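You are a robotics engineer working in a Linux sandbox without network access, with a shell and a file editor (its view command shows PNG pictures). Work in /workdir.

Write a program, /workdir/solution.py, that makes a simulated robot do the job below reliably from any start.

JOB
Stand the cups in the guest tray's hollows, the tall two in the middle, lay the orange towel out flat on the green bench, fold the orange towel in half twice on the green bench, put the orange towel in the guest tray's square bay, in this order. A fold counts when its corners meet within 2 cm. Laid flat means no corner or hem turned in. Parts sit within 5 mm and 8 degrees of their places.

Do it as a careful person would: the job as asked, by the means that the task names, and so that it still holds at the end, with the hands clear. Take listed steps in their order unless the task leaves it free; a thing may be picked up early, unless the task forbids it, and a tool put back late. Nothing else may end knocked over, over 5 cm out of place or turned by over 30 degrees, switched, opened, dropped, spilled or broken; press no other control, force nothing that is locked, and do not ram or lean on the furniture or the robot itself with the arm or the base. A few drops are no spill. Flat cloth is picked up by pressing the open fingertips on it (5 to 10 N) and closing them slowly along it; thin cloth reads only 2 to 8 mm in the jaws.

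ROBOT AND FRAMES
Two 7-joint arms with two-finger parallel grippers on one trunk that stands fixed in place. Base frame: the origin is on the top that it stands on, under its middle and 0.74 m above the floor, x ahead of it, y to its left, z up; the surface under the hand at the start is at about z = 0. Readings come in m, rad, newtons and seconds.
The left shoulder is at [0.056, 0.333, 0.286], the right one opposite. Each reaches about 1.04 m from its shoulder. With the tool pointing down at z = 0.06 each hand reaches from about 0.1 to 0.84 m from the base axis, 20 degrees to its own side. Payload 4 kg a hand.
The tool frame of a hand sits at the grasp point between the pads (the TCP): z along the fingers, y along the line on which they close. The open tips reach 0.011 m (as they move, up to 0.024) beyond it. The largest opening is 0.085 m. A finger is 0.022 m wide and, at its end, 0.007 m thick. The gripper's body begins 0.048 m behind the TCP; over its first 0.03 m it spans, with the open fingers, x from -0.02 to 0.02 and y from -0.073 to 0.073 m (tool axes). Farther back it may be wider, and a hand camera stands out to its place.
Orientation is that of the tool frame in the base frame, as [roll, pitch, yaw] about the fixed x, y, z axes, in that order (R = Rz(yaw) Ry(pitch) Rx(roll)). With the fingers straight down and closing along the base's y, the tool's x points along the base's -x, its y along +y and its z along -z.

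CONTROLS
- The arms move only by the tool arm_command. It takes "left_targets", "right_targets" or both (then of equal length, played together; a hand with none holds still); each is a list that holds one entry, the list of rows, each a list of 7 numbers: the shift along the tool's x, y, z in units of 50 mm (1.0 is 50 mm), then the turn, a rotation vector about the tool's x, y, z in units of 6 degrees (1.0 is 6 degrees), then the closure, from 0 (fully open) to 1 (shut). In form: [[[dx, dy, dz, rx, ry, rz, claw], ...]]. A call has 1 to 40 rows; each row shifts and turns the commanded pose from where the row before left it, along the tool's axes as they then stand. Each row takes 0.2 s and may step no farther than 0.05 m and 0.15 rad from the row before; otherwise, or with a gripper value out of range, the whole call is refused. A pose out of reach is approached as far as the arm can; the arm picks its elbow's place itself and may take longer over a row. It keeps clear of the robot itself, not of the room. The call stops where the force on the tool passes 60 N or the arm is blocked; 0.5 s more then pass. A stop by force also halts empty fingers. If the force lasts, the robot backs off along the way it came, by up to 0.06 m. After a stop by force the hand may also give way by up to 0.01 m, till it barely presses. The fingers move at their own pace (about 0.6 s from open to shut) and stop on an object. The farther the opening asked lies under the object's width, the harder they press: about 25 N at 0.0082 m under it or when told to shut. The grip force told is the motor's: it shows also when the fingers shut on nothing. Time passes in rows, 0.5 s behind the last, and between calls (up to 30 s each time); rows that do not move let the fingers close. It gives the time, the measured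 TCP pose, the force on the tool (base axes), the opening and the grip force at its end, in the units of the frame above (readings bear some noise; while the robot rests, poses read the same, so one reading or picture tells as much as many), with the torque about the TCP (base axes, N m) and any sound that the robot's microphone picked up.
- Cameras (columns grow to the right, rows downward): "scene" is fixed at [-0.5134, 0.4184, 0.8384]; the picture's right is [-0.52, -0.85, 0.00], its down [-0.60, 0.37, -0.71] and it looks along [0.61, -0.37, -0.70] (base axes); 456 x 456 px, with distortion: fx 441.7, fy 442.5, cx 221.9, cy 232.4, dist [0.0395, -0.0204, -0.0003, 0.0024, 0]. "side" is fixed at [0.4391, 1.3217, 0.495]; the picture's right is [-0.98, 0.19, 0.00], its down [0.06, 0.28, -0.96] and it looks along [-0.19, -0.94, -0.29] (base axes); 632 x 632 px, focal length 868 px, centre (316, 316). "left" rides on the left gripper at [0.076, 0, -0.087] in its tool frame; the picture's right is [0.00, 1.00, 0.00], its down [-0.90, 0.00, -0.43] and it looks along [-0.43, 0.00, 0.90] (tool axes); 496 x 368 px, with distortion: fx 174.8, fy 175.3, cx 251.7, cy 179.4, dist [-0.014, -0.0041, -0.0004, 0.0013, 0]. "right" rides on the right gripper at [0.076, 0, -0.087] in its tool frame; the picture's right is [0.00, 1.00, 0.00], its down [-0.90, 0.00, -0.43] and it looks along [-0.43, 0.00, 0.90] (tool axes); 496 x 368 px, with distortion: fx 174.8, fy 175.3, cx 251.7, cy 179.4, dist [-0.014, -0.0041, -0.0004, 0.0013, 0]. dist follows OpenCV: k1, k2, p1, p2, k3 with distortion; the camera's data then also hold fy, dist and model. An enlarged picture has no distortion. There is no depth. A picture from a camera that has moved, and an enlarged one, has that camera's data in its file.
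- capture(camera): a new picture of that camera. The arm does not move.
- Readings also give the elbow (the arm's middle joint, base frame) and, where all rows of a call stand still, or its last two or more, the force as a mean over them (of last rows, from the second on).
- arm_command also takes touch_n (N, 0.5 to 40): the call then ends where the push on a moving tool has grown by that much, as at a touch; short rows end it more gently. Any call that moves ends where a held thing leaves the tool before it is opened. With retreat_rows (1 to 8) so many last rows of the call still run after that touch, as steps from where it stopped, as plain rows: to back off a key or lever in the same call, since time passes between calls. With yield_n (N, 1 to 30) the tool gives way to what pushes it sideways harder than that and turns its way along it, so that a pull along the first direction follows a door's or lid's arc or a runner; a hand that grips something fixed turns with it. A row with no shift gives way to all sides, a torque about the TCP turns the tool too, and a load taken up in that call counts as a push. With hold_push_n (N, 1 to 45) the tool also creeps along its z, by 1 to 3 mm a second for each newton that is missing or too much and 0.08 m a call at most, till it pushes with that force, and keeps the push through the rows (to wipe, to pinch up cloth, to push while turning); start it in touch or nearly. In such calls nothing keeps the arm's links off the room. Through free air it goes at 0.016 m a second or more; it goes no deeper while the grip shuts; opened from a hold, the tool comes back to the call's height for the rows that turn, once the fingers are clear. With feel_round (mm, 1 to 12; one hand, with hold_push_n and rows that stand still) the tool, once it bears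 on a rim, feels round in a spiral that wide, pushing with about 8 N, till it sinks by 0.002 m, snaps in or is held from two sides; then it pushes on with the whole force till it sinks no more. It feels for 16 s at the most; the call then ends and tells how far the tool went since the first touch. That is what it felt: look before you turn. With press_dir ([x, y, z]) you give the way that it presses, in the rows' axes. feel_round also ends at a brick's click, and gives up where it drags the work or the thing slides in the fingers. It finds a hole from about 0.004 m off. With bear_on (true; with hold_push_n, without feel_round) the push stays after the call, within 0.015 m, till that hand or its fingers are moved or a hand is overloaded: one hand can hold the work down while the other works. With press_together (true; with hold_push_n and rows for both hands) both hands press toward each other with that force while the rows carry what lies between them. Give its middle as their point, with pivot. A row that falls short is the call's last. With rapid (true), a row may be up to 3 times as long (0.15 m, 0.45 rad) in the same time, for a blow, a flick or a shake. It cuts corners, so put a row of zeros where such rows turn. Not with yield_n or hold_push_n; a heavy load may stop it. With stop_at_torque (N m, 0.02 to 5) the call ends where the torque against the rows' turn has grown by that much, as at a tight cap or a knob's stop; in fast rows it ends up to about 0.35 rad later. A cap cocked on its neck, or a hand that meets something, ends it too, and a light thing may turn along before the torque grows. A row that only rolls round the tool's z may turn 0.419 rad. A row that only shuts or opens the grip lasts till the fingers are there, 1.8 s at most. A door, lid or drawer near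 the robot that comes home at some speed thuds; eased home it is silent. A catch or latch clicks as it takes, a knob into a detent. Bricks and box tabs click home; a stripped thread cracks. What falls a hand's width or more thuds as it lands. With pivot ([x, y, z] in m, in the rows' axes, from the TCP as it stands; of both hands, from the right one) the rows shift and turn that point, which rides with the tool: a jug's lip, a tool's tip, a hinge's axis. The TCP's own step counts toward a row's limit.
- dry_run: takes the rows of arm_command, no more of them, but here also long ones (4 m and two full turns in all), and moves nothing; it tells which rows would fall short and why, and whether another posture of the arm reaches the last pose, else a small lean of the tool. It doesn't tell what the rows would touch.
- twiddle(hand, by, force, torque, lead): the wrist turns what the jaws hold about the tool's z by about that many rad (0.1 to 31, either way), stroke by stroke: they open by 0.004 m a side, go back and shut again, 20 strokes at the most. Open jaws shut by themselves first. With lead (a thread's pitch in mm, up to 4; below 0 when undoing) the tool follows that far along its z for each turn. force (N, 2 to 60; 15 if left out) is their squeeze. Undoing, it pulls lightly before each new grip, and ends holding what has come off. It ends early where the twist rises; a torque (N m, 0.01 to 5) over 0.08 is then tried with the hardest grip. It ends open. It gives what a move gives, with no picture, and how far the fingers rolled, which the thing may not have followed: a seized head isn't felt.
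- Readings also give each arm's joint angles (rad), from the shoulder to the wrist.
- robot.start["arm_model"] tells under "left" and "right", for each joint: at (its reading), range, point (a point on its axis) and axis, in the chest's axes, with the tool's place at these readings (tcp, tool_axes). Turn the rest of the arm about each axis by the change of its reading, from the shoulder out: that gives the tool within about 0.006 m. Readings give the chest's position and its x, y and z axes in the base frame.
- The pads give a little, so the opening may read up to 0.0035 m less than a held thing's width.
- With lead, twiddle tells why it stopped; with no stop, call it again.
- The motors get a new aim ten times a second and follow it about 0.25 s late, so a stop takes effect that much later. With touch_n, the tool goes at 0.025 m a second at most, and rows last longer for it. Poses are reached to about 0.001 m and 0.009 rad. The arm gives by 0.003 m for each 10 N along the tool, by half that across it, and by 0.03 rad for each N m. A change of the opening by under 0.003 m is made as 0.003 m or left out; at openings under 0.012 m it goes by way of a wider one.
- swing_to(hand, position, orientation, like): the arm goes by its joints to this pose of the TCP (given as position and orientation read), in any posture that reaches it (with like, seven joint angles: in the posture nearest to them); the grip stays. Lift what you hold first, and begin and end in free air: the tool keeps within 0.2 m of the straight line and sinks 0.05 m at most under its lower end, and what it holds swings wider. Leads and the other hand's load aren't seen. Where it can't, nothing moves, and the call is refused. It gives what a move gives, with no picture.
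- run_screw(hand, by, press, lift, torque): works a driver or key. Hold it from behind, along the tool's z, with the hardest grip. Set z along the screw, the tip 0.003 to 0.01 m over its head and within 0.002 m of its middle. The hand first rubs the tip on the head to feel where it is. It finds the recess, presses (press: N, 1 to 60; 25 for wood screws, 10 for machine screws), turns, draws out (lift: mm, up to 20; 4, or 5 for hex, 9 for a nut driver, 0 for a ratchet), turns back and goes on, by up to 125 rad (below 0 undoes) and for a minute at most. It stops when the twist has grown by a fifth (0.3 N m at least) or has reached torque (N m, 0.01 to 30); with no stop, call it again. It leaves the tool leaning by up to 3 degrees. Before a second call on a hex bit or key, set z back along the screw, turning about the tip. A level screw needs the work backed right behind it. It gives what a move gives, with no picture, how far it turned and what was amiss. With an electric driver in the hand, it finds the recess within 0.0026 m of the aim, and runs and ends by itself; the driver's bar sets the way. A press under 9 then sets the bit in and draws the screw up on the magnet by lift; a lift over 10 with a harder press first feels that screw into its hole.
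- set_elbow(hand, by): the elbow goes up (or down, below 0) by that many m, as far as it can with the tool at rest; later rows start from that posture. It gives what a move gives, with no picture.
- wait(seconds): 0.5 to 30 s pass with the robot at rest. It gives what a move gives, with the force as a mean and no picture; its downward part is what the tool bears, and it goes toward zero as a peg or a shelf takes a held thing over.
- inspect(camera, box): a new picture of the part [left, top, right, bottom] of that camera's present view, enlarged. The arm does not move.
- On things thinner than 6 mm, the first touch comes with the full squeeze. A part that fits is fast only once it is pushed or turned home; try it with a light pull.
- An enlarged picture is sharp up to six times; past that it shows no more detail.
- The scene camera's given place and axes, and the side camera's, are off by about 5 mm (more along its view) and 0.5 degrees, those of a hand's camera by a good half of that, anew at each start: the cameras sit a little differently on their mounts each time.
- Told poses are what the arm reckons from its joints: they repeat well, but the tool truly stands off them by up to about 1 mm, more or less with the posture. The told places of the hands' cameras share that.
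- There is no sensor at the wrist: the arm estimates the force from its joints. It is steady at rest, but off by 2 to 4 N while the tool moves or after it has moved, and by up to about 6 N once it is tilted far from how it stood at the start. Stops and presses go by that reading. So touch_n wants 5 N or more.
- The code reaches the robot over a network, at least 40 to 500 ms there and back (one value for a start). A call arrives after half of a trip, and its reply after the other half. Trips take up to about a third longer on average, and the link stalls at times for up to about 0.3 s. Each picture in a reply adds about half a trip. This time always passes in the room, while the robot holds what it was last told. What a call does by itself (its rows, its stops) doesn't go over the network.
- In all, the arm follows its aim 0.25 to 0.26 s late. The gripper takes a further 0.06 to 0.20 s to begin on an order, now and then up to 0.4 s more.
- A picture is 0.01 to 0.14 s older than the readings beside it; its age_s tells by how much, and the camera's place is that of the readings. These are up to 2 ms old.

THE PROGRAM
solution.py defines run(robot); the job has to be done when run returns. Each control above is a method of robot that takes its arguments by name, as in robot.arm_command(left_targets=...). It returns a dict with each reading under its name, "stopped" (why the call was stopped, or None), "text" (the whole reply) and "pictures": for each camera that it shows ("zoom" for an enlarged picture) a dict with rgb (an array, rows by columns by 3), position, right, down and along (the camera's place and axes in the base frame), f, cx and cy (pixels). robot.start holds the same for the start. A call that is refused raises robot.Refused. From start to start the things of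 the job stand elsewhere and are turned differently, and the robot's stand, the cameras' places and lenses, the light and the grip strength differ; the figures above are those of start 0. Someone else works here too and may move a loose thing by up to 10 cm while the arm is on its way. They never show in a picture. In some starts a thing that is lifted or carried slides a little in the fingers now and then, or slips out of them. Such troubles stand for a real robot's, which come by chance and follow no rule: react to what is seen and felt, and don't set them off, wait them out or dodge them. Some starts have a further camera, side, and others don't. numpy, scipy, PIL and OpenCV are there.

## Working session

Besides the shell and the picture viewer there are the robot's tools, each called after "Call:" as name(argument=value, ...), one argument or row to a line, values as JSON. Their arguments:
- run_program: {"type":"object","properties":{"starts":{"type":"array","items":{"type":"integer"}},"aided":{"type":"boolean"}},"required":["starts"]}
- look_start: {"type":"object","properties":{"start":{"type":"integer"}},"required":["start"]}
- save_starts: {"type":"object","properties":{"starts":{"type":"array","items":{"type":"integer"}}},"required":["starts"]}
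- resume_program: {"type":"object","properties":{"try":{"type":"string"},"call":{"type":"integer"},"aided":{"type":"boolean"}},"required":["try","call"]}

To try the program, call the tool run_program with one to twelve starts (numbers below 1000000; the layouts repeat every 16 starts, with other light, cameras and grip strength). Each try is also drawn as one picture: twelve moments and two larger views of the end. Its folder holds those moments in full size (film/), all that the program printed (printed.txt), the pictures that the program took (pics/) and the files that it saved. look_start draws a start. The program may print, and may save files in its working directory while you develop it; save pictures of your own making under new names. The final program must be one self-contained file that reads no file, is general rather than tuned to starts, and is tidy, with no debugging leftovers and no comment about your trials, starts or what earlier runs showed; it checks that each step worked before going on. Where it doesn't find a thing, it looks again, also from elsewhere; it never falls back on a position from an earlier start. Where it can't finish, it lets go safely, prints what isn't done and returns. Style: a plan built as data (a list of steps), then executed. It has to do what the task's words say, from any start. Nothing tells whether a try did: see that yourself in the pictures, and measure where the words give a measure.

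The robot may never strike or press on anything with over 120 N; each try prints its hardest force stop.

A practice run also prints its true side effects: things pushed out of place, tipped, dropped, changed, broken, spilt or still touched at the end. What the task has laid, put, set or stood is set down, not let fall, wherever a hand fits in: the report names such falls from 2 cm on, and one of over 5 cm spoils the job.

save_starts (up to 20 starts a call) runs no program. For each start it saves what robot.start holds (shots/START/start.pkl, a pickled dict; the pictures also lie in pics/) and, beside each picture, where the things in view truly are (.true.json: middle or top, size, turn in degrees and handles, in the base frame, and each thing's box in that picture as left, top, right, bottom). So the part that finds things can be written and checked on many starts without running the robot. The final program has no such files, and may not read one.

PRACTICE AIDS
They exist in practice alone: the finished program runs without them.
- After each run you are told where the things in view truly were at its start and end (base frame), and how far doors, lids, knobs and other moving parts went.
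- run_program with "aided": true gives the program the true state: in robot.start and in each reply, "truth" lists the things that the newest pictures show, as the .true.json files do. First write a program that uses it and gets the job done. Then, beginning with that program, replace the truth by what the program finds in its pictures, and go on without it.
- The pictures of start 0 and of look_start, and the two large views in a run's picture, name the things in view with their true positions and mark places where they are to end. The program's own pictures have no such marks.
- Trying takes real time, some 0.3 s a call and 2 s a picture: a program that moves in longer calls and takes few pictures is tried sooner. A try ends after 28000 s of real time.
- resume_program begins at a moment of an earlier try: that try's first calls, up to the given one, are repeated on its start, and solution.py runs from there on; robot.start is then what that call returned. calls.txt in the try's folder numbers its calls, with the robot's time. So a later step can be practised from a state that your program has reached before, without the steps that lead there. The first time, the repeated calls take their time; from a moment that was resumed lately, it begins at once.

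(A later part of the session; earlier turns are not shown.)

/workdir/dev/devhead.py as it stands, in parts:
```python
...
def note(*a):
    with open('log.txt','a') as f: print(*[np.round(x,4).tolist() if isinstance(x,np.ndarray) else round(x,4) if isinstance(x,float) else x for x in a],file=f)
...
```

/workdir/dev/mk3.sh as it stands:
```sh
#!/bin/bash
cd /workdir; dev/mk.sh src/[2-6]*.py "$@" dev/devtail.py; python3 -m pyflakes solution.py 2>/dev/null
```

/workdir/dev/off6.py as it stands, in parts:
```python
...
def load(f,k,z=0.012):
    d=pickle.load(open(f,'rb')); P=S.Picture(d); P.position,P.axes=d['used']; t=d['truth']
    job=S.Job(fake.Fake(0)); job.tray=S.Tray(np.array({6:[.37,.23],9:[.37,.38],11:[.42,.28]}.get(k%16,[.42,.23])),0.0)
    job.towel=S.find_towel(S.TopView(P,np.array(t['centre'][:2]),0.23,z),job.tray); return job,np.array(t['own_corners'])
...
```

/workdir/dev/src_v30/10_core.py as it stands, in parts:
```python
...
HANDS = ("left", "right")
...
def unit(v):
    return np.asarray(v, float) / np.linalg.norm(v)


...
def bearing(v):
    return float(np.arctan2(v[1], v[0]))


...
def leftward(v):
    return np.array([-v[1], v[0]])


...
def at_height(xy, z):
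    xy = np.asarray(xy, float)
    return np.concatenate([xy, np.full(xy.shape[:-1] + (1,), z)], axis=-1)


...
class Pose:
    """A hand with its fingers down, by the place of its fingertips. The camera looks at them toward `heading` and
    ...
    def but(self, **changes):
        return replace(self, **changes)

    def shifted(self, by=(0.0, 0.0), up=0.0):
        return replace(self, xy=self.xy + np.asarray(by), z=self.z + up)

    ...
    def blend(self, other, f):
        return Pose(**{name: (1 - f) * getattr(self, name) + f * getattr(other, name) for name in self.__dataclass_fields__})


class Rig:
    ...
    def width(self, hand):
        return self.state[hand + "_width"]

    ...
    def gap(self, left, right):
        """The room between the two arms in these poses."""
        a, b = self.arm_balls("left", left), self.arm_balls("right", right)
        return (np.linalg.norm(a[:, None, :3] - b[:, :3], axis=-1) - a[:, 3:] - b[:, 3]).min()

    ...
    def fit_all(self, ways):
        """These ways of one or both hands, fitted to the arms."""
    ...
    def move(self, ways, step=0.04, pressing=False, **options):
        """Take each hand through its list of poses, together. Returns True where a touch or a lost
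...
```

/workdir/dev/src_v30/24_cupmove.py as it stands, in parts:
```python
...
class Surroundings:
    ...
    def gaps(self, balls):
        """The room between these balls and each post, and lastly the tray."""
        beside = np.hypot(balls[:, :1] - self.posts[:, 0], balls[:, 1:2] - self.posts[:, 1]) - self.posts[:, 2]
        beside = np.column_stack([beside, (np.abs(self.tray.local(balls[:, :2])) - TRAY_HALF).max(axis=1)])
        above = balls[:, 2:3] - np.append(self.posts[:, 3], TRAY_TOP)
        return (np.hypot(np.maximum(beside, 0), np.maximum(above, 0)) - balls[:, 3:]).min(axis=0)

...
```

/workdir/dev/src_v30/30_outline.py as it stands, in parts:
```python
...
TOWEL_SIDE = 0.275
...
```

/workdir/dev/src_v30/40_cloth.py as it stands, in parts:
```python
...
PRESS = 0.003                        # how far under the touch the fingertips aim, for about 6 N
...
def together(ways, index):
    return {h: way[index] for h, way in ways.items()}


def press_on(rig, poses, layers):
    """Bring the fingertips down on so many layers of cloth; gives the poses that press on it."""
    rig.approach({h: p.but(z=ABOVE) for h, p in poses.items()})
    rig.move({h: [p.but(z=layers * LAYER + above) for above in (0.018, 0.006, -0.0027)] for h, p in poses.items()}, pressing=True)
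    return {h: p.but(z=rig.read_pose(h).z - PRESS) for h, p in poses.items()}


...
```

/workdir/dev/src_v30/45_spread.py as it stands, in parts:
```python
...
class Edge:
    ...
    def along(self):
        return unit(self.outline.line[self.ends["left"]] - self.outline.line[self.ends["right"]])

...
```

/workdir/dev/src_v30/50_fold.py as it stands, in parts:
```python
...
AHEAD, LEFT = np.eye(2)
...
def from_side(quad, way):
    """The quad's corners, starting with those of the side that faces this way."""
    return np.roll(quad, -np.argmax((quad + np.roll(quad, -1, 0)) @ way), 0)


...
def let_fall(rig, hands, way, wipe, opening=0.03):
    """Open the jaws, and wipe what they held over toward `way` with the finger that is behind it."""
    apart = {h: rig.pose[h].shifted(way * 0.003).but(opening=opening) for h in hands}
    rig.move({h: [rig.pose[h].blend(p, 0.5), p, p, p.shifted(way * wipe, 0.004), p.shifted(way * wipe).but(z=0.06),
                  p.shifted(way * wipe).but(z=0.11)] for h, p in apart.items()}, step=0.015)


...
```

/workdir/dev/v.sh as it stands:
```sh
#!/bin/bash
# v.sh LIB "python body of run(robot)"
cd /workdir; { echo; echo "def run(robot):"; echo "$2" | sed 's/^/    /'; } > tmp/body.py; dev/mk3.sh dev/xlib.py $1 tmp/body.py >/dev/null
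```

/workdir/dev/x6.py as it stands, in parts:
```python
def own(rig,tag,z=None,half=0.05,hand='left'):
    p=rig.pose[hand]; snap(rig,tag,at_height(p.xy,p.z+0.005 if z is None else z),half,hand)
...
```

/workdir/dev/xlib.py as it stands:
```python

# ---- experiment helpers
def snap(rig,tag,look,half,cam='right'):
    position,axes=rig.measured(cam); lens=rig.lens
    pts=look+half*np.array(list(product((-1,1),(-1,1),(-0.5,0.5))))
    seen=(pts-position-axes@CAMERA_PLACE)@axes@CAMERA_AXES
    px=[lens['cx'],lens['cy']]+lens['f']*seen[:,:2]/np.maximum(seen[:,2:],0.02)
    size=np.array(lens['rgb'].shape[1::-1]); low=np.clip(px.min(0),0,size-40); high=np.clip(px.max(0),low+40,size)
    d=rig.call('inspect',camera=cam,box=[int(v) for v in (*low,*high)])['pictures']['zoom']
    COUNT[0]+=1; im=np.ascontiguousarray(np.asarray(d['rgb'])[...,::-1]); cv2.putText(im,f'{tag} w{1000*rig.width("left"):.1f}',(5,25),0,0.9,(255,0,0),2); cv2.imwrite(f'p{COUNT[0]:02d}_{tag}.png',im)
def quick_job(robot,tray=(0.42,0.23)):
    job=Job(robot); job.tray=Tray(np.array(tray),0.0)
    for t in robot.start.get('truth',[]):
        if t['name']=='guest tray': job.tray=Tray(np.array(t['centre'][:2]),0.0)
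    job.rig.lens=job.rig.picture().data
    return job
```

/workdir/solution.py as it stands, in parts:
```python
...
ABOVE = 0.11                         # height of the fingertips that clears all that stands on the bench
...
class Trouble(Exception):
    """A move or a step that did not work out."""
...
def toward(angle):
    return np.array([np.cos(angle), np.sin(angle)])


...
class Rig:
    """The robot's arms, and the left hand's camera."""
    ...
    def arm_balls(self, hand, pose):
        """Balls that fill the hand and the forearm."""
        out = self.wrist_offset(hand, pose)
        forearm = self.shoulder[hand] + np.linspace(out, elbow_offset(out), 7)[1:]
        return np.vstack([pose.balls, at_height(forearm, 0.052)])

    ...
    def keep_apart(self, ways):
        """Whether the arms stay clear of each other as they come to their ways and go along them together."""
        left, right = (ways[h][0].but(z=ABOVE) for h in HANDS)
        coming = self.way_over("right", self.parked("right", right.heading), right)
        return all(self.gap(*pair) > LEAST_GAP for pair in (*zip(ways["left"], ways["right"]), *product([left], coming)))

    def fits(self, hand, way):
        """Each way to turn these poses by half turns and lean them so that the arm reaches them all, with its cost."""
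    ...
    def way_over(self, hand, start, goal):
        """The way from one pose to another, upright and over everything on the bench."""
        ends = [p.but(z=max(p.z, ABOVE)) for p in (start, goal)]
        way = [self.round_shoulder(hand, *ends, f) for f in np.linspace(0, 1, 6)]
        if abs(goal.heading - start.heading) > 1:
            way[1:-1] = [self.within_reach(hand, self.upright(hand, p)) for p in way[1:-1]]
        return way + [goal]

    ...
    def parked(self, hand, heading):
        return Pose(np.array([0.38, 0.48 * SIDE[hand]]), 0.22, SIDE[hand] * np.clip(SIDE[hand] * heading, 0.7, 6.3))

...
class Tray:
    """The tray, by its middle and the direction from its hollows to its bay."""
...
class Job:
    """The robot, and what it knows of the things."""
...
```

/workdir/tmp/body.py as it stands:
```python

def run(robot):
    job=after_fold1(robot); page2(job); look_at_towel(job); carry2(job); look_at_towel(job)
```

View /workdir/tmp/m.png

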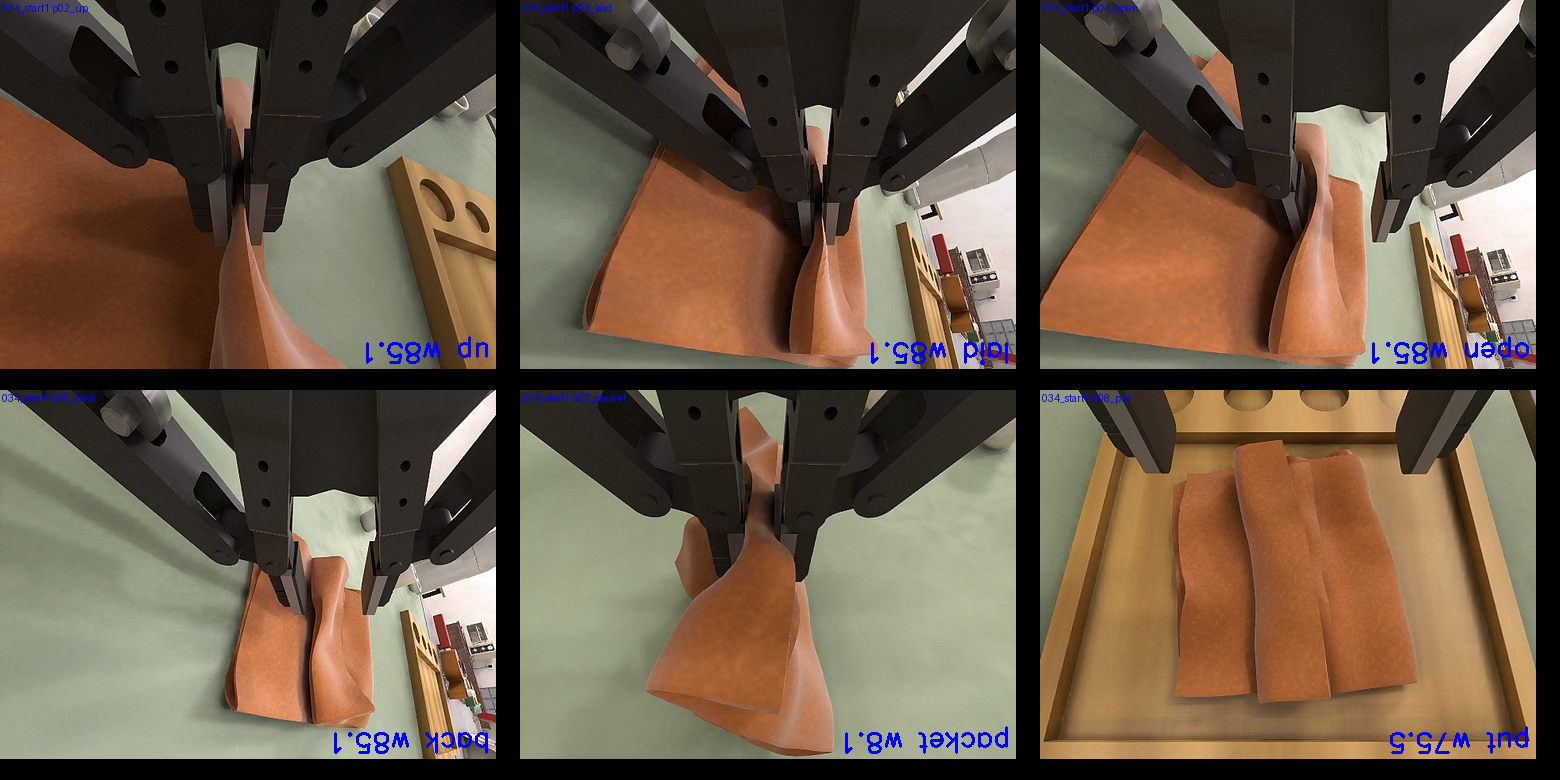

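```bash
cd /workdir && cat dev/fold_midline.py | head -90; ls -d runs/01[3-9]*start1 runs/02[0-4]*start1; for r in 015 016 017 018 019; do echo == $r; python3 dev/sum10.py $r | sed 's/A[0-9]*([^)]*) //g; s/ [eE] / /g' | cut -c1-200; done
```

```text
# ---------------------------------------------------------------- folding the towel

AHEAD, LEFT = np.eye(2)
RUN_UP = 0.2                         # how far a hanging fold is dragged as it is laid down


def from_side(quad, way):
    """The quad's corners, starting with those of the side that faces this way."""
    return np.roll(quad, -np.argmax((quad + np.roll(quad, -1, 0)) @ way), 0)


def folding_way(grip, way, end, low):
    """The poses that lift a pinched middle line till both halves hang, and lay them down toward `way`."""
    top = TOWEL_SIDE / 2 - grip.opening / 2
    last = grip.but(xy=end, opening=0.0, heading=grip.heading + wrap(bearing(way) + np.pi / 2 - grip.heading, np.pi))
    laying = [last.shifted(-way * run).but(z=z) for run, z in (
        (RUN_UP, top + 0.012), (0.17, top - 0.004), (0.12, top - 0.018), (0.06, 0.45 * top), (0.02, low + 0.008), (0, low))]
    return [grip, grip.but(opening=0.0).blend(laying[0], 0.3).but(z=0.08)] + laying


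def let_fall(rig, hands, way, wipe, opening=0.03):
    """Open the jaws, and wipe the fold over toward `way` with the finger that is behind it."""
    apart = {h: rig.pose[h].shifted(way * 0.003).but(opening=opening) for h in hands}
    rig.move({h: [rig.pose[h].blend(p, 0.5), p, p, p.shifted(way * wipe, 0.004), p.shifted(way * wipe).but(z=0.06),
                  p.shifted(way * wipe).but(z=0.11)] for h, p in apart.items()}, step=0.015)


def lay_over(rig, ways, way):
    rig.move({h: poses[1:3] for h, poses in ways.items()}, step=0.025)
    gaps(rig, 'hang', way)  # DEV
    rig.move({h: poses[3:] for h, poses in ways.items()}, step=0.02)
    gaps(rig, 'laid', way)  # DEV
    let_fall(rig, ways, way, 0.035)


def fold_once(job):
    """Both hands pinch the ends of the middle line. The hem that was smoothed last goes underneath."""
    rig, way = job.rig, AHEAD * (job.laid.onward if job.laid else -1)
    a, b, c, d = from_side(job.towel.quad, -LEFT)
    ends = {"right": (a + b) / 2, "left": (c + d) / 2}
    line = unit(ends["left"] - ends["right"])
    back = leftward(line) * np.sign(leftward(line) @ -way)
    half = dist(*ends.values()) / 2 - 0.02
    ways = rig.fit_all({h: folding_way(Pose(ends[h] - SIDE[h] * 0.02 * line + 0.004 * back, 0.0, bearing(line), 0.036),
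                                       way, job.work + 0.065 * way + SIDE[h] * half * LEFT, 0.012) for h in HANDS})
    if len(pinch(rig, together(ways, 0), both_fingers(HANDS))) < 2:
        return smooth_out(rig, {h: 0.04 for h in HANDS}, both_fingers(HANDS))
    job.laid = Laid(job.work + 0.065 * way, way[0], False)
    lay_over(rig, ways, way)


def fold_again(job, opening=0.069, depth=0.005, closing=0.005, shift=0.004):
    """The left hand pinches the middle of the strip through both layers, and lays it down toward the tray."""
    rig = job.rig
    a, b, c, d = from_side(job.towel.quad, AHEAD * job.laid.onward)
    length = unit(b - a + c - d) * job.laid.onward
    middle = (a + b + c + d) / 4
    middle = middle + (((c + d) / 2 - middle) @ length - shift) * length
    grip = Pose(middle + 0.004 * unit(a + b - c - d), 0.0, bearing(length) - np.pi / 2, opening)
    ways = rig.fit_all({"left": folding_way(grip, LEFT, np.array([job.tray.bay[0], job.work[1] + 0.07]), 0.014)})
    pinch(rig, together(ways, 0), both_fingers(ways), 2, depth, closing)
    if not 2.3 * LAYER < rig.width("left") < 5 * LAYER:
        smooth_out(rig, {"left": opening + 0.006}, both_fingers(ways), 2)
        return False
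    lay_over(rig, ways, LEFT)
    return True


def carry_to_bay(job, depth=0.035):
    """Take the packet by its fold and draw it over the tray's rim into the bay."""
    rig = job.rig
    a, b, _, _ = from_side(job.towel.quad, LEFT)
    inward, opening = leftward(unit(b - a)), depth + 0.012
    grip = Pose((a + b) / 2 + inward * (depth - opening / 2), 0.0, bearing(-inward) - np.pi / 2, opening)
    lifted = grip.shifted(inward * opening / 2 + 0.02 * LEFT).but(z=0.045, opening=0.0)
    end = Pose(job.tray.bay + LEFT * (0.069 - 0.6 * depth), 0.021, 0.0, 0.0)
    way = rig.fit_all({"left": [grip, lifted] + [end.shifted(-LEFT * run).but(z=z) for run, z in (
        (0.2, 0.055), (0.08, 0.05), (0.02, 0.027), (0, 0.021))]})["left"]
    pinch(rig, {"left": way[0]}, {"left": inward}, 4)
    rig.go("left", *way[1:], step=0.02)
    let_fall(rig, ["left"], LEFT, 0.02, 0.026)
runs/015_start1
runs/017_start1
runs/018_start1
runs/019_start1
runs/022_start1
runs/024_start1
== 015
0: H2.7/0.0 H2.0/0.8 H4.3/0.0 H4.3/2.0 H2.3/2.3 H2.3/2.3 !!!AttributeError: 'NoneType' object has no attribute 'quad'
1: H3.0/1.9 H2.2/2.2 VAR 1 0.06 0 0.014 0.085 0 H2.2/2.2 H4.1/10.0 H5.2 BAY [0.452, 0.23] [0.457, 0.232, 0.015]
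2: H2.8/2.0 H2.4/2.4 VAR 2 0.045 0.6 0.012 0.085 0 H2.0/2.0 H2.8/4.3
3: H4.0/1.2 H2.4/2.4 VAR 3 0.06 0.6 0.014 0.085 0 H2.0/2.0 H3.2/8.4
4: H3.2/2.9 H2.9/2.4 VAR 4 0.045 0 0.012 0.065 0 H1.9/2.4 H3.2/4.0 H4.3 BAY [0.452, 0.23] [0.437, 0.206, 0.018]
5: H3.2/2.1 H2.7/2.3 VAR 5 0.06 0 0.014 0.065 0 H2.3/2.3 H3.6/4.4 H4.0 BAY [0.452, 0.23] [0.446, 0.195, 0.018]
6: H3.6/2.4 H2.4/2.4 VAR 6 0.045 0.6 0.012 0.065 0 H2.4/2.4 H4.4/4.4
7: H2.8/1.6 H2.0/2.4 VAR 7 0.06 0.6 0.014 0.065 0 H2.4/2.4 H4.0/9.6
8: H2.3/3.1 H2.3/2.3 VAR 8 0.045 0 0.012 0.085 1 H2.3/2.3 H3.9/10.1 H5.1 BAY [0.452, 0.23] [0.459, 0.232, 0.014]
9: H3.6/2.3 H2.3/2.3 VAR 9 0.06 0 0.014 0.085 1 H2.3/2.3 H4.0/9.2 H5.9 BAY [0.402, 0.38] [0.413, 0.385, 0.016]
10: H3.5/2.5 H2.5/2.5 VAR 10 0.045 0.6 0.012 0.085 1 H2.5/2.5 H4.5/2.5
11: H2.9/2.0 H2.3/2.3 VAR 11 0.06 0.6 0.014 0.085 1 H2.3/2.0 H4.4/8.1 H4.8
== 016
9: H3.6/3.6
== 017
0: H3.1/0.0 H7.4/1.6 H2.3/2.3 VAR 0 0.055 0.035 0.03 H2.3/2.3 H9.0 H2.0 BAY [0.014, -0.021]
1: H5.9/2.2 H2.2/2.2 VAR 1 0.075 0.035 0.03 H2.2/2.2 H3.3 H4.4 BAY [0.005, 0.002]
2: H4.1/2.0 H2.4/2.4 VAR 2 0.055 0.0 0.03 H2.0/2.4 H8.0 H2.0 BAY [0.003, -0.014]
3: H4.0/1.2 H2.4/2.4 VAR 3 0.075 0.0 0.03 H2.0/2.0 H3.2 H2.8 BAY [0.003, -0.004]
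4: H3.2/2.4 H2.4/2.4 VAR 4 0.055 0.035 0.04 H2.4/2.4 H3.6 H4.3 BAY [0.003, 0.004]
5: H3.6/2.1 H4.0/2.3 H2.3/2.3 VAR 5 0.075 0.035 0.04 H2.3/2.3 H3.6 H3.2 BAY [0.007, -0.004]
6: H2.7/2.4 H2.4/2.4 VAR 6 0.055 0.0 0.04 H2.4/2.4 H3.6 H6.0 BAY [0.001, 0.017]
7: H3.2/2.0 H3.2/2.4 H2.4/2.4 VAR 7 0.075 0.0 0.04 H2.0/2.4 H9.2 H8.4 BAY [0.014, -0.013]
8: H2.3/2.3 H2.3/0.0 H2.3/2.3 VAR 8 0.055 0.035 0.05 H2.3/2.3 H3.5 H4.3 BAY [0.003, 0.004]
9: H3.6/2.3 H2.3/2.3 VAR 9 0.075 0.035 0.05 H2.3/2.3 H3.3 H3.3 BAY [-0.003, 0.001]
10: H4.0/2.5 H2.5/2.5 VAR 10 0.055 0.0 0.05 H2.5/2.5 H10.5 H4.0 BAY [0.0, 0.004]
11: H2.9/2.0 H2.3/2.3 VAR 11 0.075 0.0 0.05 H2.3/2.3 H3.2 H4.8 BAY [-0.001, 0.005]
== 018
0: H2.3/0.0 H3.5/1.2 H3.1/3.5 H3.5/3.5 H3.1/5.9 H3.1/3.5 H3.1/2.3 H2.3/2.3 VAR 0 0.036 0 0 !!!AttributeError: 'NoneType' object has no attribute 'quad'
1: H3.7/1.9 H2.2/2.2 VAR 1 0.05 0 0 H2.2/2.2 H5.9/1.9 H4.1 BAY [-0.011, 0.001]
2: H2.8/2.0 H2.4/2.4 VAR 2 0.07 0 0 H2.4/2.0 H5.2/4.1 H2.8 BAY [-0.005, 0.002]
3: H4.0/0.8 H2.4/4.0 H2.4/3.6
4: H7.9/2.4 H2.4/2.4 VAR 4 0.05 1 0 H2.4/2.4 H3.2/2.9 H2.4/4.0 H3.6/6.0 H4.3/6.5 H2.4/2.4 H2.4/2.4 H0.0/3.2 !!!AttributeError: 'NoneType' object has no attribute 'quad'
5: H4.0/0.0 H4.0/2.3 H2.3/2.3 VAR 5 0.07 1 0 H2.3/2.3 H2.3/2.3 H3.2/3.6 H8.0 BAY [0.0, -0.008]
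6: H3.6/2.4 H2.4/2.4 VAR 6 0.036 0 0.004 H2.4/2.4 H6.5/2.0 H4.1 BAY [0.002, 0.007]
7: H4.0/1.6 H2.0/2.4 VAR 7 0.05 0 0.004 H2.4/2.4 H10.0/8.8 H2.4 BAY [-0.008, -0.023]
8: H3.1/2.7 H2.0/2.3 VAR 8 0.07 0 0.004 H2.3/2.3 H3.9/3.9 H3.1 BAY [-0.005, 0.001]
9: H4.0/1.7 H2.3/2.3 VAR 9 0.036 1 0.004 H2.3/2.3 H2.3/2.0 H4.0/2.3 H2.6 BAY [0.019, -0.003]
10: H3.2/2.5 H2.5/2.5 VAR 10 0.05 1 0.004 H2.5/2.5 H2.5/2.5 H4.0/10.7 H3.5 BAY [-0.001, -0.001]
11: H2.9/2.3 H2.3/2.9 VAR 11 0.07 1 0.004 H2.0/2.3 H2.0/2.3 H4.8/4.4 H3.6 BAY [0.001, -0.005]
== 019
0: VAR cycle 0 H2.7/0.0 H2.7/0.0 H3.1/2.3 H2.3/2.3 H2.3/2.3 VAR 0.069 0.005 0.005 H3.1 VAR cycle 1 hangout H9.0 H2.3/2.0 H2.3/2.3 H2.3/2.3 H2.3/2.3 hangout H1.6 H2.3/2.3 H2.3/2.3 VAR 0.08 0.005 0.005 
1: VAR cycle 0 H2.2/1.9 H3.0/2.2 H2.2/2.2 VAR 0.08 0.005 0.005 H3.3 VAR cycle 1 hangout H1.9 H1.5/2.2 H1.1/3.3 H2.2/0.0 H2.2/1.9 H2.2/2.2 E
2: VAR cycle 0 H2.4/2.0 H2.4/2.4 H2.4/3.2 H2.0/2.4 H2.4/2.0 VAR 0.069 0.0026 0.005 H3.2 VAR cycle 1 hangout H2.0 H0.8/2.8 H2.4/2.0 H0.0/2.0 H2.0/2.4 VAR 0.069 0.005 0.014 H4.1 H2.4 BAY [0.003, 0.004]
3: VAR cycle 0 H2.4/1.6 H2.4/0.0 H6.0/2.0
4: VAR cycle 0 H3.6/2.9
5: VAR cycle 0 hangout H6.3 H4.0/3.2 H2.3/2.3 A715(L253,c10,0.95)
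6: VAR cycle 0 H4.4/2.4 H2.4/2.4 H2.4/2.4 VAR 0.069 0.0026 0.005 H4.8 VAR cycle 1 hangout H2.7 H2.0/1.5 H0.0/2.7 H2.0/2.4 H2.4/2.4 H2.4/3.6 A7(L234,c10,0.94)
7: VAR cycle 0 H8.8/1.2 H4.0/2.4 H2.4/2.4 A696(L228,c10,0.91)
8: VAR cycle 0 H2.3/1.6 H2.0/2.3 H2.3/3.1 A719(L262,c3,0.96)
9: VAR cycle 0 H3.6/2.3 H2.3/2.3 H2.3/2.3 VAR 0.08 0.005 0.005 H3.6 VAR cycle 1 hangout H2.0 H2.3/2.3 H7.9/2.0 e
10: VAR cycle 0 H4.0/2.5 H2.5/2.5 H2.5/2.5 VAR 0.069 0.0026 0.005 H3.2 VAR cycle 1 hangout H3.2 H2.5/4.5 H2.5/4.5 H0.8/2.5 H2.0/3.5 H2.5/2.5 H2.5/0.0 H2.5/2.0 H2.5/2.5 A736(L254,c20,0.98)
11: VAR cycle 0 H2.3/0.0 H2.3/2.3 H2.0/2.3 H2.0/2.3 VAR 0.069 0.005 0.014 H2.9 VAR cycle 1 hangout H2.9 H2.3/2.9 H3.2/2.0 H2.3/2.3 H2.0/2.3 H3.2/3.6 hangout H2.9 H0.0/2.0 H2.0/2.3 H2.3/6.8 A665(L233,c
```

```bash
cd /workdir && cat >> dev/x6.py <<'EOF'
def wide_pinches(rig,grips,layers,closing=0.0045):
    ways={}
    for h,start in press_on(rig,grips,layers).items():
        shut=start.but(opening=0.0); ways[h]=[start.blend(shut,f) for f in np.linspace(0,1,round(start.opening/closing)+1)]+[shut,shut.shifted(up=PRESS),shut.shifted(up=2*PRESS)]
    rig.move(ways); note('HELD',[rig.width(h) for h in grips])
def mid2(job,wide=0.068,inset=0.02,bias=0.0,lean=0.13,low=0.016,wipe=0.05,way=LEFT,snaps=True,path=None,gape=0.03):
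    rig=job.rig; a,b,c,d=from_side(job.towel.quad,-AHEAD)
    ends=[(a+b)/2,(c+d)/2]; line=unit(ends[1]-ends[0]); along=unit(a-b+d-c); along*=np.sign(along@way); line=leftward(along)*np.sign(leftward(along)@line)
    middle=(ends[0]+ends[1])/2+bias*along; half=abs((ends[1]-ends[0])@line)/2-inset; top=TOWEL_SIDE/2-wide/2
    path=path or ((0.2,top+0.014),(0.17,top-0.004),(0.12,top-0.018),(0.06,0.45*top),(0.02,low+0.008),(0,low))
    crease=job.work+0.04*way; ways=None
    for hands in (HANDS,HANDS[::-1]):
        W={}
        for h,s in zip(hands,(-1,1)):
            grip=Pose(middle+s*half*line,0.0,bearing(-s*line),wide,-lean)
            last=Pose(crease+s*half*AHEAD,0.0,grip.heading-bearing(line),0.0,-lean)
            laying=[last.shifted(-way*run).but(z=z) for run,z in path]
            W[h]=[grip,grip.but(opening=0.0).blend(laying[0],0.2).but(z=0.07)]+laying+[laying[-1].shifted(wipe*way)]
        try: ways=rig.fit_all({h:W[h] for h in HANDS}); break
        except Trouble: pass
    note('WAY',together(ways,0),min(rig.gap(*q) for q in zip(ways['left'],ways['right'])))
    wide_pinches(rig,together(ways,0),2)
    rig.move({h:p[1:3] for h,p in ways.items()},step=0.02); gaps(rig,'up'); snaps and [own(rig,'up',0.07,0.07,hand=h) for h in HANDS]
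    rig.move({h:p[3:-1] for h,p in ways.items()},step=0.02); gaps(rig,'laid'); snaps and [own(rig,'laid',half=0.08,hand=h) for h in HANDS]
    let_fall(rig,ways,way,wipe,gape); gaps(rig,'free'); snaps and [snap(rig,'free',at_height(crease-0.035*way,0.01),0.09,h) for h in HANDS]
    job.folds=2; job.towel_left=job.work,0.14
EOF
dev/v.sh dev/x6.py "job=after_fold1(robot); mid2(job); look_at_towel(job); carry2(job); look_at_towel(job)"
```

```text
(no output)
```

Call:
resume_program(
  try="030_start1",
  call=39,
  aided=true,
)

```text
start 1: the program ran to its end; ended at 136 s after 3 calls; force stops 0; side effects: none; picture: runs/035_start1/film.png
truly, at the start (base frame, m): low tasting cup middle [0.133, 0.248, 0.014], turned -149.0 degrees; tall aroma cup middle [0.181, -0.034, 0.025], turned 55.0 degrees; tall aroma cup middle [0.242, 0.065, 0.025], turned -85.0 degrees; low tasting cup middle [0.092, 0.129, 0.014], turned 173.0 degrees; orange towel middle [0.336, -0.192, 0.019], its own corners [[0.345, -0.106, 0.002], [0.309, -0.172, 0.001], [0.254, -0.239, 0.002], [0.456, -0.179, 0.016]], 23% lying open; green bench top [0.345, -0.195, 0.0], turned -90.0 degrees; guest tray's square bay top [0.452, 0.23, 0.006], turned -90.0 degrees; guest tray middle [0.42, 0.23, 0.009], turned -90.0 degrees; red tape gun middle [0.254, 0.552, 0.029], turned 5.0 degrees
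truly, at the end (base frame, m): low tasting cup middle [0.133, 0.248, 0.014], turned -149.0 degrees; tall aroma cup middle [0.181, -0.034, 0.025], turned 55.0 degrees; tall aroma cup middle [0.241, 0.067, 0.025], turned -84.0 degrees; low tasting cup middle [0.092, 0.129, 0.014], turned 173.0 degrees; orange towel middle [0.438, -0.079, 0.003], its own corners [[0.371, 0.061, 0.002], [0.37, -0.211, 0.007], [0.378, -0.216, 0.001], [0.382, 0.058, 0.001]], 50% lying open; green bench top [0.345, -0.195, 0.0], turned -90.0 degrees; guest tray's square bay top [0.452, 0.23, 0.006], turned -90.0 degrees; folded teal t-shirt middle [0.33, -0.61, 0.031], turned -89.0 degrees; folded teal t-shirt middle [0.34, -0.606, 0.01], turned -91.0 degrees; teal t-shirt middle [0.629, -0.624, 0.032], its own corners (two of the hem, then the upper outer ends) [[0.611, -0.685, 0.007], [0.605, -0.625, 0.006], [0.609, -0.542, 0.006], [0.662, -0.693, 0.006]], the middle of its top edge [0.649, -0.57, 0.011], 22% lying open; bamboo basket middle [0.62, -0.63, 0.03], turned -90.0 degrees
failed
```

```bash
cd /workdir && python3 dev/rs.py 4 480 035; grep -v "^  t" runs/035_start1/log.txt | cut -c1-350
```

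```text
035_start1 1=11(z16) AttributeError: 'NoneType' object has no attribute 'items'
TOWEL fold1 [[0.371, 0.061, 0.002], [0.37, -0.211, 0.007], [0.378, -0.216, 0.001], [0.382, 0.058, 0.001]] 0.5 0.016
GAPS 1 along [61, -211, -216, 58] across [-371, -370, -378, -382] 0.5 0.016 z [2, 7, 1, 1]
SIZE [279, 138, 274, 141] [5, 1, 2, 4]
Traceback (most recent call last):
  File "solution.py", line 1722, in run
    try: _run(robot)
         ~~~~^^^^^^^
  File "solution.py", line 1719, in run
    job=after_fold1(robot); mid2(job); look_at_towel(job); carry2(job); look_at_towel(job)
                            ~~~~^^^^^
  File "solution.py", line 1711, in mid2
    note('WAY',together(ways,0),min(rig.gap(*q) for q in zip(ways['left'],ways['right'])))
               ~~~~~~~~^^^^^^^^
  File "solution.py", line 1167, in together
    return {h: way[index] for h, way in ways.items()}
                                        ^^^^^^^^^^
AttributeError: 'NoneType' object has no attribute 'items'
```

View /workdir/tmp/m.png

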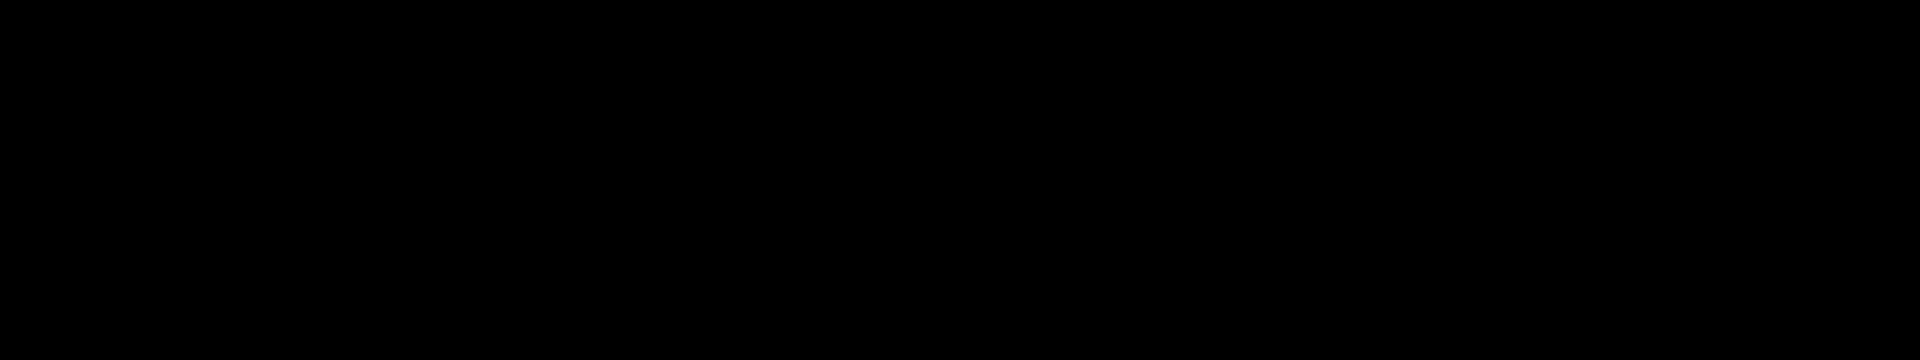

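```bash
cd /workdir && cat dev/fake.py | head -30; cat > dev/o9.py <<'EOF'
import sys,pickle,os,numpy as np
sys.path.insert(0,'/workdir'); os.chdir('/workdir/tmp')
from solution import *
class R: start=pickle.load(open('/workdir/shots/1/start.pkl','rb'))
rig=Rig(R)
for hands in (HANDS,HANDS[::-1]):
  for y in (-0.24,-0.08,0.0):
    for lean in (0.1,0.13,0.17,0.22):
      P={}
      for h,s in zip(hands,(-1,1)):
        p=Pose(np.array([0.438+s*0.049,y]),0,0 if s<0 else np.pi,0.068,-lean)
        F=[(round(w[0].heading,2),round(w[0].lean,2),w[0]) for c,w in rig.fits(h,[p]) if np.cos(w[0].heading)*s<0]
        P[h]=F
      if all(P.values()):
        l,r=P['left'][0][2],P['right'][0][2]; a,b=rig.arm_balls('left',l),rig.arm_balls('right',r)
        D=np.linalg.norm(a[:,None,:3]-b[:,:3],axis=-1)-a[:,3:]-b[:,3]
        print(hands[0],y,lean,[f[:2] for f in P['left']],[f[:2] for f in P['right']],round(D.min(),3),np.unravel_index(D.argmin(),D.shape),rig.keep_apart({'left':[l],'right':[r]}))
      else: print(hands[0],y,lean,'none',{h:len(v) for h,v in P.items()})
EOF
python3 dev/o9.py
```

```text
"""A kinematics-free stand-in for the robot, to catch plain bugs before a run."""
import pickle,numpy as np,sys,os,json
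from scipy.spatial.transform import Rotation as R
class Refused(Exception): pass
class Fake:
    Refused=Refused
    def __init__(s,k,views=()):
        s.start=pickle.load(open(f'/workdir/shots/{k}/start.pkl','rb')); s.st={k:v for k,v in s.start.items() if k!='pictures'}; s.views=list(views); s.t=0
    def reply(s,**k): return {**s.st,'stopped':None,'text':'','t':round(s.t,1),'pictures':{},**k}
    def arm_command(s,left_targets=None,right_targets=None,**o):
        if left_targets and right_targets: assert len(left_targets[0])==len(right_targets[0])
        for h,T in(('left',left_targets),('right',right_targets)):
            if not T: continue
            assert 1<=len(T[0])<=40
            p=np.array(s.st[h+'_position']); A=R.from_euler('xyz',s.st[h+'_orientation'])
            for n,r in enumerate(T[0]):
                if o.get('touch_n') and n>4: break
                assert np.linalg.norm(r[:3])<=1.0 and np.linalg.norm(r[3:6])*np.radians(6)<=0.15,(r,)
                p=p+A.apply(np.array(r[:3])*0.05); y0=A.as_euler('ZYX')[0]; A=A*R.from_rotvec(np.radians(6)*np.array(r[3:6]))
            s.st[h+'_position']=p.tolist(); s.st[h+'_orientation']=A.as_euler('xyz').tolist(); s.st[h+'_width']=max(0.085*(1-r[6]),0.009); q=list(s.st[h+'_joint angles']); q[4]=0
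            sd=1 if h=='left' else -1; hd=np.arctan2(*(-A.as_matrix()[1::-1,0])); q[6]=np.pi-(sd*(hd-np.arctan2(p[1]-0.33*sd,p[0]-0.06)))%(2*np.pi); s.st[h+'_joint angles']=q
        s.t+=0.2*len((left_targets or right_targets)[0])+0.5
        return s.reply(stopped='touch' if o.get('touch_n') else None)
    def set_elbow(s,**k): return s.reply()
    def wait(s,**k): return s.reply()
    def swing_to(s,hand,position,orientation,like): s.st[hand+'_position']=position; s.st[hand+'_orientation']=orientation; s.st[hand+'_joint angles']=like; return s.reply()
    def capture(s,camera): return s.reply(pictures={camera:s.start['pictures'][camera]})
    def inspect(s,camera,box):
        d=pickle.load(open(s.views.pop(0),'rb'))
        if d.get('truth'): s.st['truth']=[d['truth']]
left -0.24 0.1 [(0.0, np.float64(-0.1))] [(-3.14, np.float64(-0.1))] 0.005 (np.int64(5), np.int64(5)) False
left -0.24 0.13 [(0.0, np.float64(-0.13))] [(-3.14, np.float64(-0.13))] 0.013 (np.int64(5), np.int64(5)) True
left -0.24 0.17 [(0.0, np.float64(-0.17))] [(-3.14, np.float64(-0.17))] 0.024 (np.int64(5), np.int64(5)) True
left -0.24 0.22 [(0.0, np.float64(-0.22))] [(-3.14, np.float64(-0.22))] 0.038 (np.int64(5), np.int64(5)) True
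left -0.08 0.1 [(0.0, np.float64(-0.1))] [(-3.14, np.float64(-0.1))] 0.005 (np.int64(5), np.int64(5)) False
left -0.08 0.13 [(0.0, np.float64(-0.13))] [(-3.14, np.float64(-0.13))] 0.013 (np.int64(5), np.int64(5)) True
left -0.08 0.17 [(0.0, np.float64(-0.17))] [(-3.14, np.float64(-0.17))] 0.024 (np.int64(5), np.int64(5)) True
left -0.08 0.22 [(0.0, np.float64(-0.22))] [(-3.14, np.float64(-0.22))] 0.038 (np.int64(5), np.int64(5)) True
left 0.0 0.1 [(0.0, np.float64(-0.1))] [(-3.14, np.float64(-0.1))] 0.005 (np.int64(5), np.int64(5)) False
left 0.0 0.13 [(0.0, np.float64(-0.13))] [(-3.14, np.float64(-0.13))] 0.013 (np.int64(5), np.int64(5)) True
left 0.0 0.17 [(0.0, np.float64(-0.17))] [(-3.14, np.float64(-0.17))] 0.024 (np.int64(5), np.int64(5)) True
left 0.0 0.22 [(0.0, np.float64(-0.22))] [(-3.14, np.float64(-0.22))] 0.038 (np.int64(5), np.int64(5)) True
right -0.24 0.1 [(3.14, np.float64(0.0))] [(0.0, np.float64(-0.05))] -0.02 (np.int64(10), np.int64(9)) False
right -0.24 0.13 [(3.14, np.float64(0.03))] [(0.0, np.float64(-0.08))] -0.017 (np.int64(10), np.int64(9)) False
right -0.24 0.17 [(3.14, np.float64(0.04))] [(0.0, np.float64(-0.07))] -0.024 (np.int64(10), np.int64(9)) False
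right -0.24 0.22 [(3.14, np.float64(0.04))] [(0.0, np.float64(-0.06))] -0.025 (np.int64(10), np.int64(9)) False
right -0.08 0.1 [(3.14, np.float64(-0.1))] [(0.0, np.float64(-0.1))] 0.005 (np.int64(5), np.int64(5)) False
right -0.08 0.13 [(3.14, np.float64(-0.13))] [(0.0, np.float64(-0.13))] 0.013 (np.int64(5), np.int64(5)) True
right -0.08 0.17 [(3.14, np.float64(-0.17))] [(0.0, np.float64(-0.17))] 0.024 (np.int64(5), np.int64(5)) True
right -0.08 0.22 [(3.14, np.float64(-0.22))] [(0.0, np.float64(-0.22))] 0.038 (np.int64(5), np.int64(5)) True
right 0.0 0.1 [(3.14, np.float64(-0.1))] [(0.0, np.float64(-0.1))] 0.005 (np.int64(5), np.int64(5)) False
right 0.0 0.13 [(3.14, np.float64(-0.13))] [(0.0, np.float64(-0.13))] 0.013 (np.int64(5), np.int64(5)) True
right 0.0 0.17 [(3.14, np.float64(-0.17))] [(0.0, np.float64(-0.17))] 0.024 (np.int64(5), np.int64(5)) True
right 0.0 0.22 [(3.14, np.float64(-0.22))] [(0.0, np.float64(-0.22))] 0.038 (np.int64(5), np.int64(5)) True
```

```bash
cd /workdir && cat > dev/o9.py <<'EOF'
import sys,pickle,os,numpy as np
sys.path.insert(0,'/workdir'); os.chdir('/workdir/tmp')
from solution import *
class R: start=pickle.load(open('/workdir/shots/1/start.pkl','rb'))
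rig=Rig(R)
for ang in (-0.06,-0.03,0,0.03,0.06):
    for lean in (0.13,0.15,0.17,0.2):
      P={}; line=toward(ang)
      for h,s in zip(HANDS,(-1,1)):
        p=Pose(np.array([0.438,-0.08])+s*0.048*line,0,ang+(0 if s<0 else -np.pi),0.068,-lean); P[h]=p
      l,r=P['left'].but(z=ABOVE),P['right'].but(z=ABOVE); coming=rig.way_over('right',rig.parked('right',r.heading),r)
      print(ang,lean,np.round([rig.gap(l,q) for q in coming],3),rig.gap(P['left'].but(opening=0.),P['right'].but(opening=0.)))
EOF
python3 dev/o9.py
```

```text
-0.06 0.13 [0.276 0.226 0.172 0.119 0.073 0.011 0.011] 0.012627734068903398
-0.06 0.15 [0.276 0.227 0.174 0.121 0.077 0.016 0.016] 0.018337423651531945
-0.06 0.17 [0.277 0.228 0.175 0.124 0.08  0.022 0.022] 0.02406057781587144
-0.06 0.2 [0.277 0.23  0.178 0.128 0.086 0.03  0.03 ] 0.0326655463127747
-0.03 0.13 [0.274 0.224 0.169 0.116 0.071 0.011 0.011] 0.012627734068903482
-0.03 0.15 [0.274 0.225 0.171 0.118 0.075 0.016 0.016] 0.01833742365153196
-0.03 0.17 [0.275 0.226 0.173 0.121 0.079 0.022 0.022] 0.024060577815871537
-0.03 0.2 [0.275 0.228 0.175 0.124 0.084 0.03  0.03 ] 0.03266554631277471
0 0.13 [0.273 0.222 0.166 0.113 0.069 0.011 0.011] 0.012627734068903426
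0 0.15 [0.273 0.223 0.168 0.115 0.073 0.016 0.016] 0.018337423651531945
0 0.17 [0.273 0.224 0.17  0.118 0.077 0.022 0.022] 0.024060577815871495
0 0.2 [0.273 0.225 0.173 0.121 0.082 0.03  0.03 ] 0.03266554631277456
0.03 0.13 [0.271 0.22  0.163 0.11  0.068 0.01  0.01 ] 0.012627734068903482
0.03 0.15 [0.271 0.221 0.165 0.112 0.071 0.016 0.016] 0.018337423651531952
0.03 0.17 [0.271 0.222 0.167 0.114 0.075 0.022 0.022] 0.024060577815871537
0.03 0.2 [0.271 0.223 0.17  0.118 0.081 0.03  0.03 ] 0.03266554631277471
0.06 0.13 [0.269 0.217 0.161 0.106 0.065 0.008 0.008] 0.012627734068903398
0.06 0.15 [0.269 0.218 0.163 0.109 0.069 0.014 0.014] 0.018337423651531938
0.06 0.17 [0.269 0.219 0.164 0.111 0.073 0.02  0.02 ] 0.02406057781587144
0.06 0.2 [0.269 0.221 0.167 0.115 0.079 0.03  0.03 ] 0.0326655463127747
```

```bash
cd /workdir && cat > dev/o9.py <<'EOF'
import sys,pickle,os,numpy as np
sys.path.insert(0,'/workdir'); os.chdir('/workdir/tmp')
import solution as S
from solution import *
class R: start=pickle.load(open('/workdir/shots/1/start.pkl','rb'))
job=Job(R); job.tray=Tray(np.array([0.42,0.23]),0.0); rig=job.rig
class T: quad=np.array([[0.367,0.063],[0.37,-0.216],[0.508,-0.212],[0.508,0.062]])
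job.towel=T
def fa(ways):
    for h,w in ways.items(): print(h,[(round(c,2),round(p[0].heading,2),[round(q.lean,2) for q in p]) for c,p in rig.fits(h,w)])
    raise Trouble()
rig.fit_all=fa
mid2(job)
EOF
python3 dev/o9.py 2>&1 | sed 's/np.float64//g' | head
```

```text
left [((0.13), 0.01, [(-0.13), (-0.13), (-0.13), (-0.13), (-0.13), (-0.13), (-0.13), (-0.13), (-0.13)]), ((0.19), 3.15, [(0.13), (0.13), (0.13), (0.13), (0.13), (0.13), (0.13), (0.13), (0.13)])]
right [((0.19), -3.14, [(-0.13), (-0.13), (-0.13), (-0.13), (-0.13), (-0.13), (-0.13), (-0.13), (-0.13)]), ((0.13), 0.01, [(0.13), (0.13), (0.13), (0.13), (0.13), (0.13), (0.13), (0.13), (0.13)])]
left [((0.13), 0.01, [(0.13), (0.13), (-0.08), (0.03), (0.13), (0.13), (0.13), (0.13), (0.13)]), ((0.19), 3.15, [(-0.13), (-0.13), (0.08), (-0.03), (-0.13), (-0.13), (-0.13), (-0.13), (-0.13)])]
right [((0.19), -3.14, [(0.13), (0.13), (0.13), (0.13), (0.13), (0.13), (0.13), (0.13), (0.13)]), ((0.13), 0.01, [(-0.13), (-0.13), (-0.13), (-0.13), (-0.13), (-0.13), (-0.13), (-0.13), (-0.13)])]
Traceback (most recent call last):
  File "/workdir/dev/o9.py", line 13, in <module>
    mid2(job)
    ~~~~^^^^^
  File "/workdir/solution.py", line 1711, in mid2
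    note('WAY',together(ways,0),min(rig.gap(*q) for q in zip(ways['left'],ways['right'])))
```

```bash
cd /workdir && python3 - <<'EOF'
import re
s=open('dev/o9.py').read()
s=s.replace("    raise Trouble()","""    L,Rr=[list(rig.fits(h,ways[h]))[0][1] for h in HANDS]
    for l,r in zip(L,Rr):
        a,b=rig.arm_balls('left',l),rig.arm_balls('right',r); D=np.linalg.norm(a[:,None,:3]-b[:,:3],axis=-1)-a[:,3:]-b[:,3]; print(l.xy,r.xy,l.z,D.min(),np.unravel_index(D.argmin(),D.shape))
    raise SystemExit""")
open('dev/o9.py','w').write(s)
EOF
python3 dev/o9.py 2>&1 | sed 's/np.float64//g' | tail -9
```

```text
[ 0.38849769 -0.0760199 ] [ 0.48800231 -0.0754801 ] 0.0 0.01443467804063362 (np.int64(5), np.int64(5))
[ 0.38684754 -0.10881592] [ 0.48635246 -0.10838408] 0.07 0.016133584401477538 (np.int64(5), np.int64(5))
[ 0.38024696 -0.24      ] [ 0.47975304 -0.24      ] 0.11750000000000001 0.006292377790991406 (np.int64(9), np.int64(12))
[ 0.38024696 -0.21      ] [ 0.47975304 -0.21      ] 0.0995 0.014156182992069825 (np.int64(9), np.int64(12))
[ 0.38024696 -0.16      ] [ 0.47975304 -0.16      ] 0.0855 0.01613381867477863 (np.int64(5), np.int64(5))
[ 0.38024696 -0.1       ] [ 0.47975304 -0.1       ] 0.046575000000000005 0.01613381867477863 (np.int64(5), np.int64(5))
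[ 0.38024696 -0.06      ] [ 0.47975304 -0.06      ] 0.024 0.01613381867477863 (np.int64(5), np.int64(5))
[ 0.38024696 -0.04      ] [ 0.47975304 -0.04      ] 0.016 0.01613381867477863 (np.int64(5), np.int64(5))
[0.38024696 0.01      ] [0.47975304 0.01      ] 0.016 0.01613381867477863 (np.int64(5), np.int64(5))
```

```bash
cd /workdir && sed -i 's/crease=job.work+0.04\*way/crease=job.work+0.07*way/; s/lean=0.13,low/lean=0.15,low/' dev/x6.py && dev/v.sh dev/x6.py "job=after_fold1(robot); mid2(job); look_at_towel(job); carry2(job); look_at_towel(job)"
```

```text
(no output)
```

Call:
resume_program(
  try="030_start1",
  call=39,
  aided=true,
)

```text
start 1: the program ran to its end; ended at 210 s after 30 calls; force stops 0; side effects: none; picture: runs/036_start1/film.png
truly, at the start (base frame, m): low tasting cup middle [0.133, 0.248, 0.014], turned -149.0 degrees; tall aroma cup middle [0.181, -0.034, 0.025], turned 55.0 degrees; tall aroma cup middle [0.242, 0.065, 0.025], turned -85.0 degrees; low tasting cup middle [0.092, 0.129, 0.014], turned 173.0 degrees; orange towel middle [0.336, -0.192, 0.019], its own corners [[0.345, -0.106, 0.002], [0.309, -0.172, 0.001], [0.254, -0.239, 0.002], [0.456, -0.179, 0.016]], 23% lying open; green bench top [0.345, -0.195, 0.0], turned -90.0 degrees; guest tray's square bay top [0.452, 0.23, 0.006], turned -90.0 degrees; guest tray middle [0.42, 0.23, 0.009], turned -90.0 degrees; red tape gun middle [0.254, 0.552, 0.029], turned 5.0 degrees
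truly, at the end (base frame, m): low tasting cup middle [0.133, 0.248, 0.014], turned -149.0 degrees; tall aroma cup middle [0.181, -0.034, 0.025], turned 55.0 degrees; tall aroma cup middle [0.241, 0.067, 0.025], turned -84.0 degrees; low tasting cup middle [0.092, 0.129, 0.014], turned 173.0 degrees; orange towel middle [0.447, 0.234, 0.019], its own corners [[0.38, 0.212, 0.007], [0.39, 0.164, 0.026], [0.391, 0.176, 0.007], [0.392, 0.213, 0.007]], 22% lying open; green bench top [0.345, -0.195, 0.0], turned -90.0 degrees; guest tray's square bay top [0.452, 0.23, 0.006], turned -90.0 degrees; folded teal t-shirt middle [0.33, -0.61, 0.031], turned -89.0 degrees; folded teal t-shirt middle [0.34, -0.606, 0.01], turned -91.0 degrees; guest tray middle [0.42, 0.23, 0.009], turned -90.0 degrees; teal t-shirt middle [0.629, -0.624, 0.032], its own corners (two of the hem, then the upper outer ends) [[0.611, -0.685, 0.007], [0.605, -0.625, 0.006], [0.609, -0.542, 0.006], [0.662, -0.693, 0.006]], the middle of its top edge [0.649, -0.57, 0.011], 22% lying open; bamboo basket middle [0.62, -0.63, 0.03], turned -90.0 degrees
```

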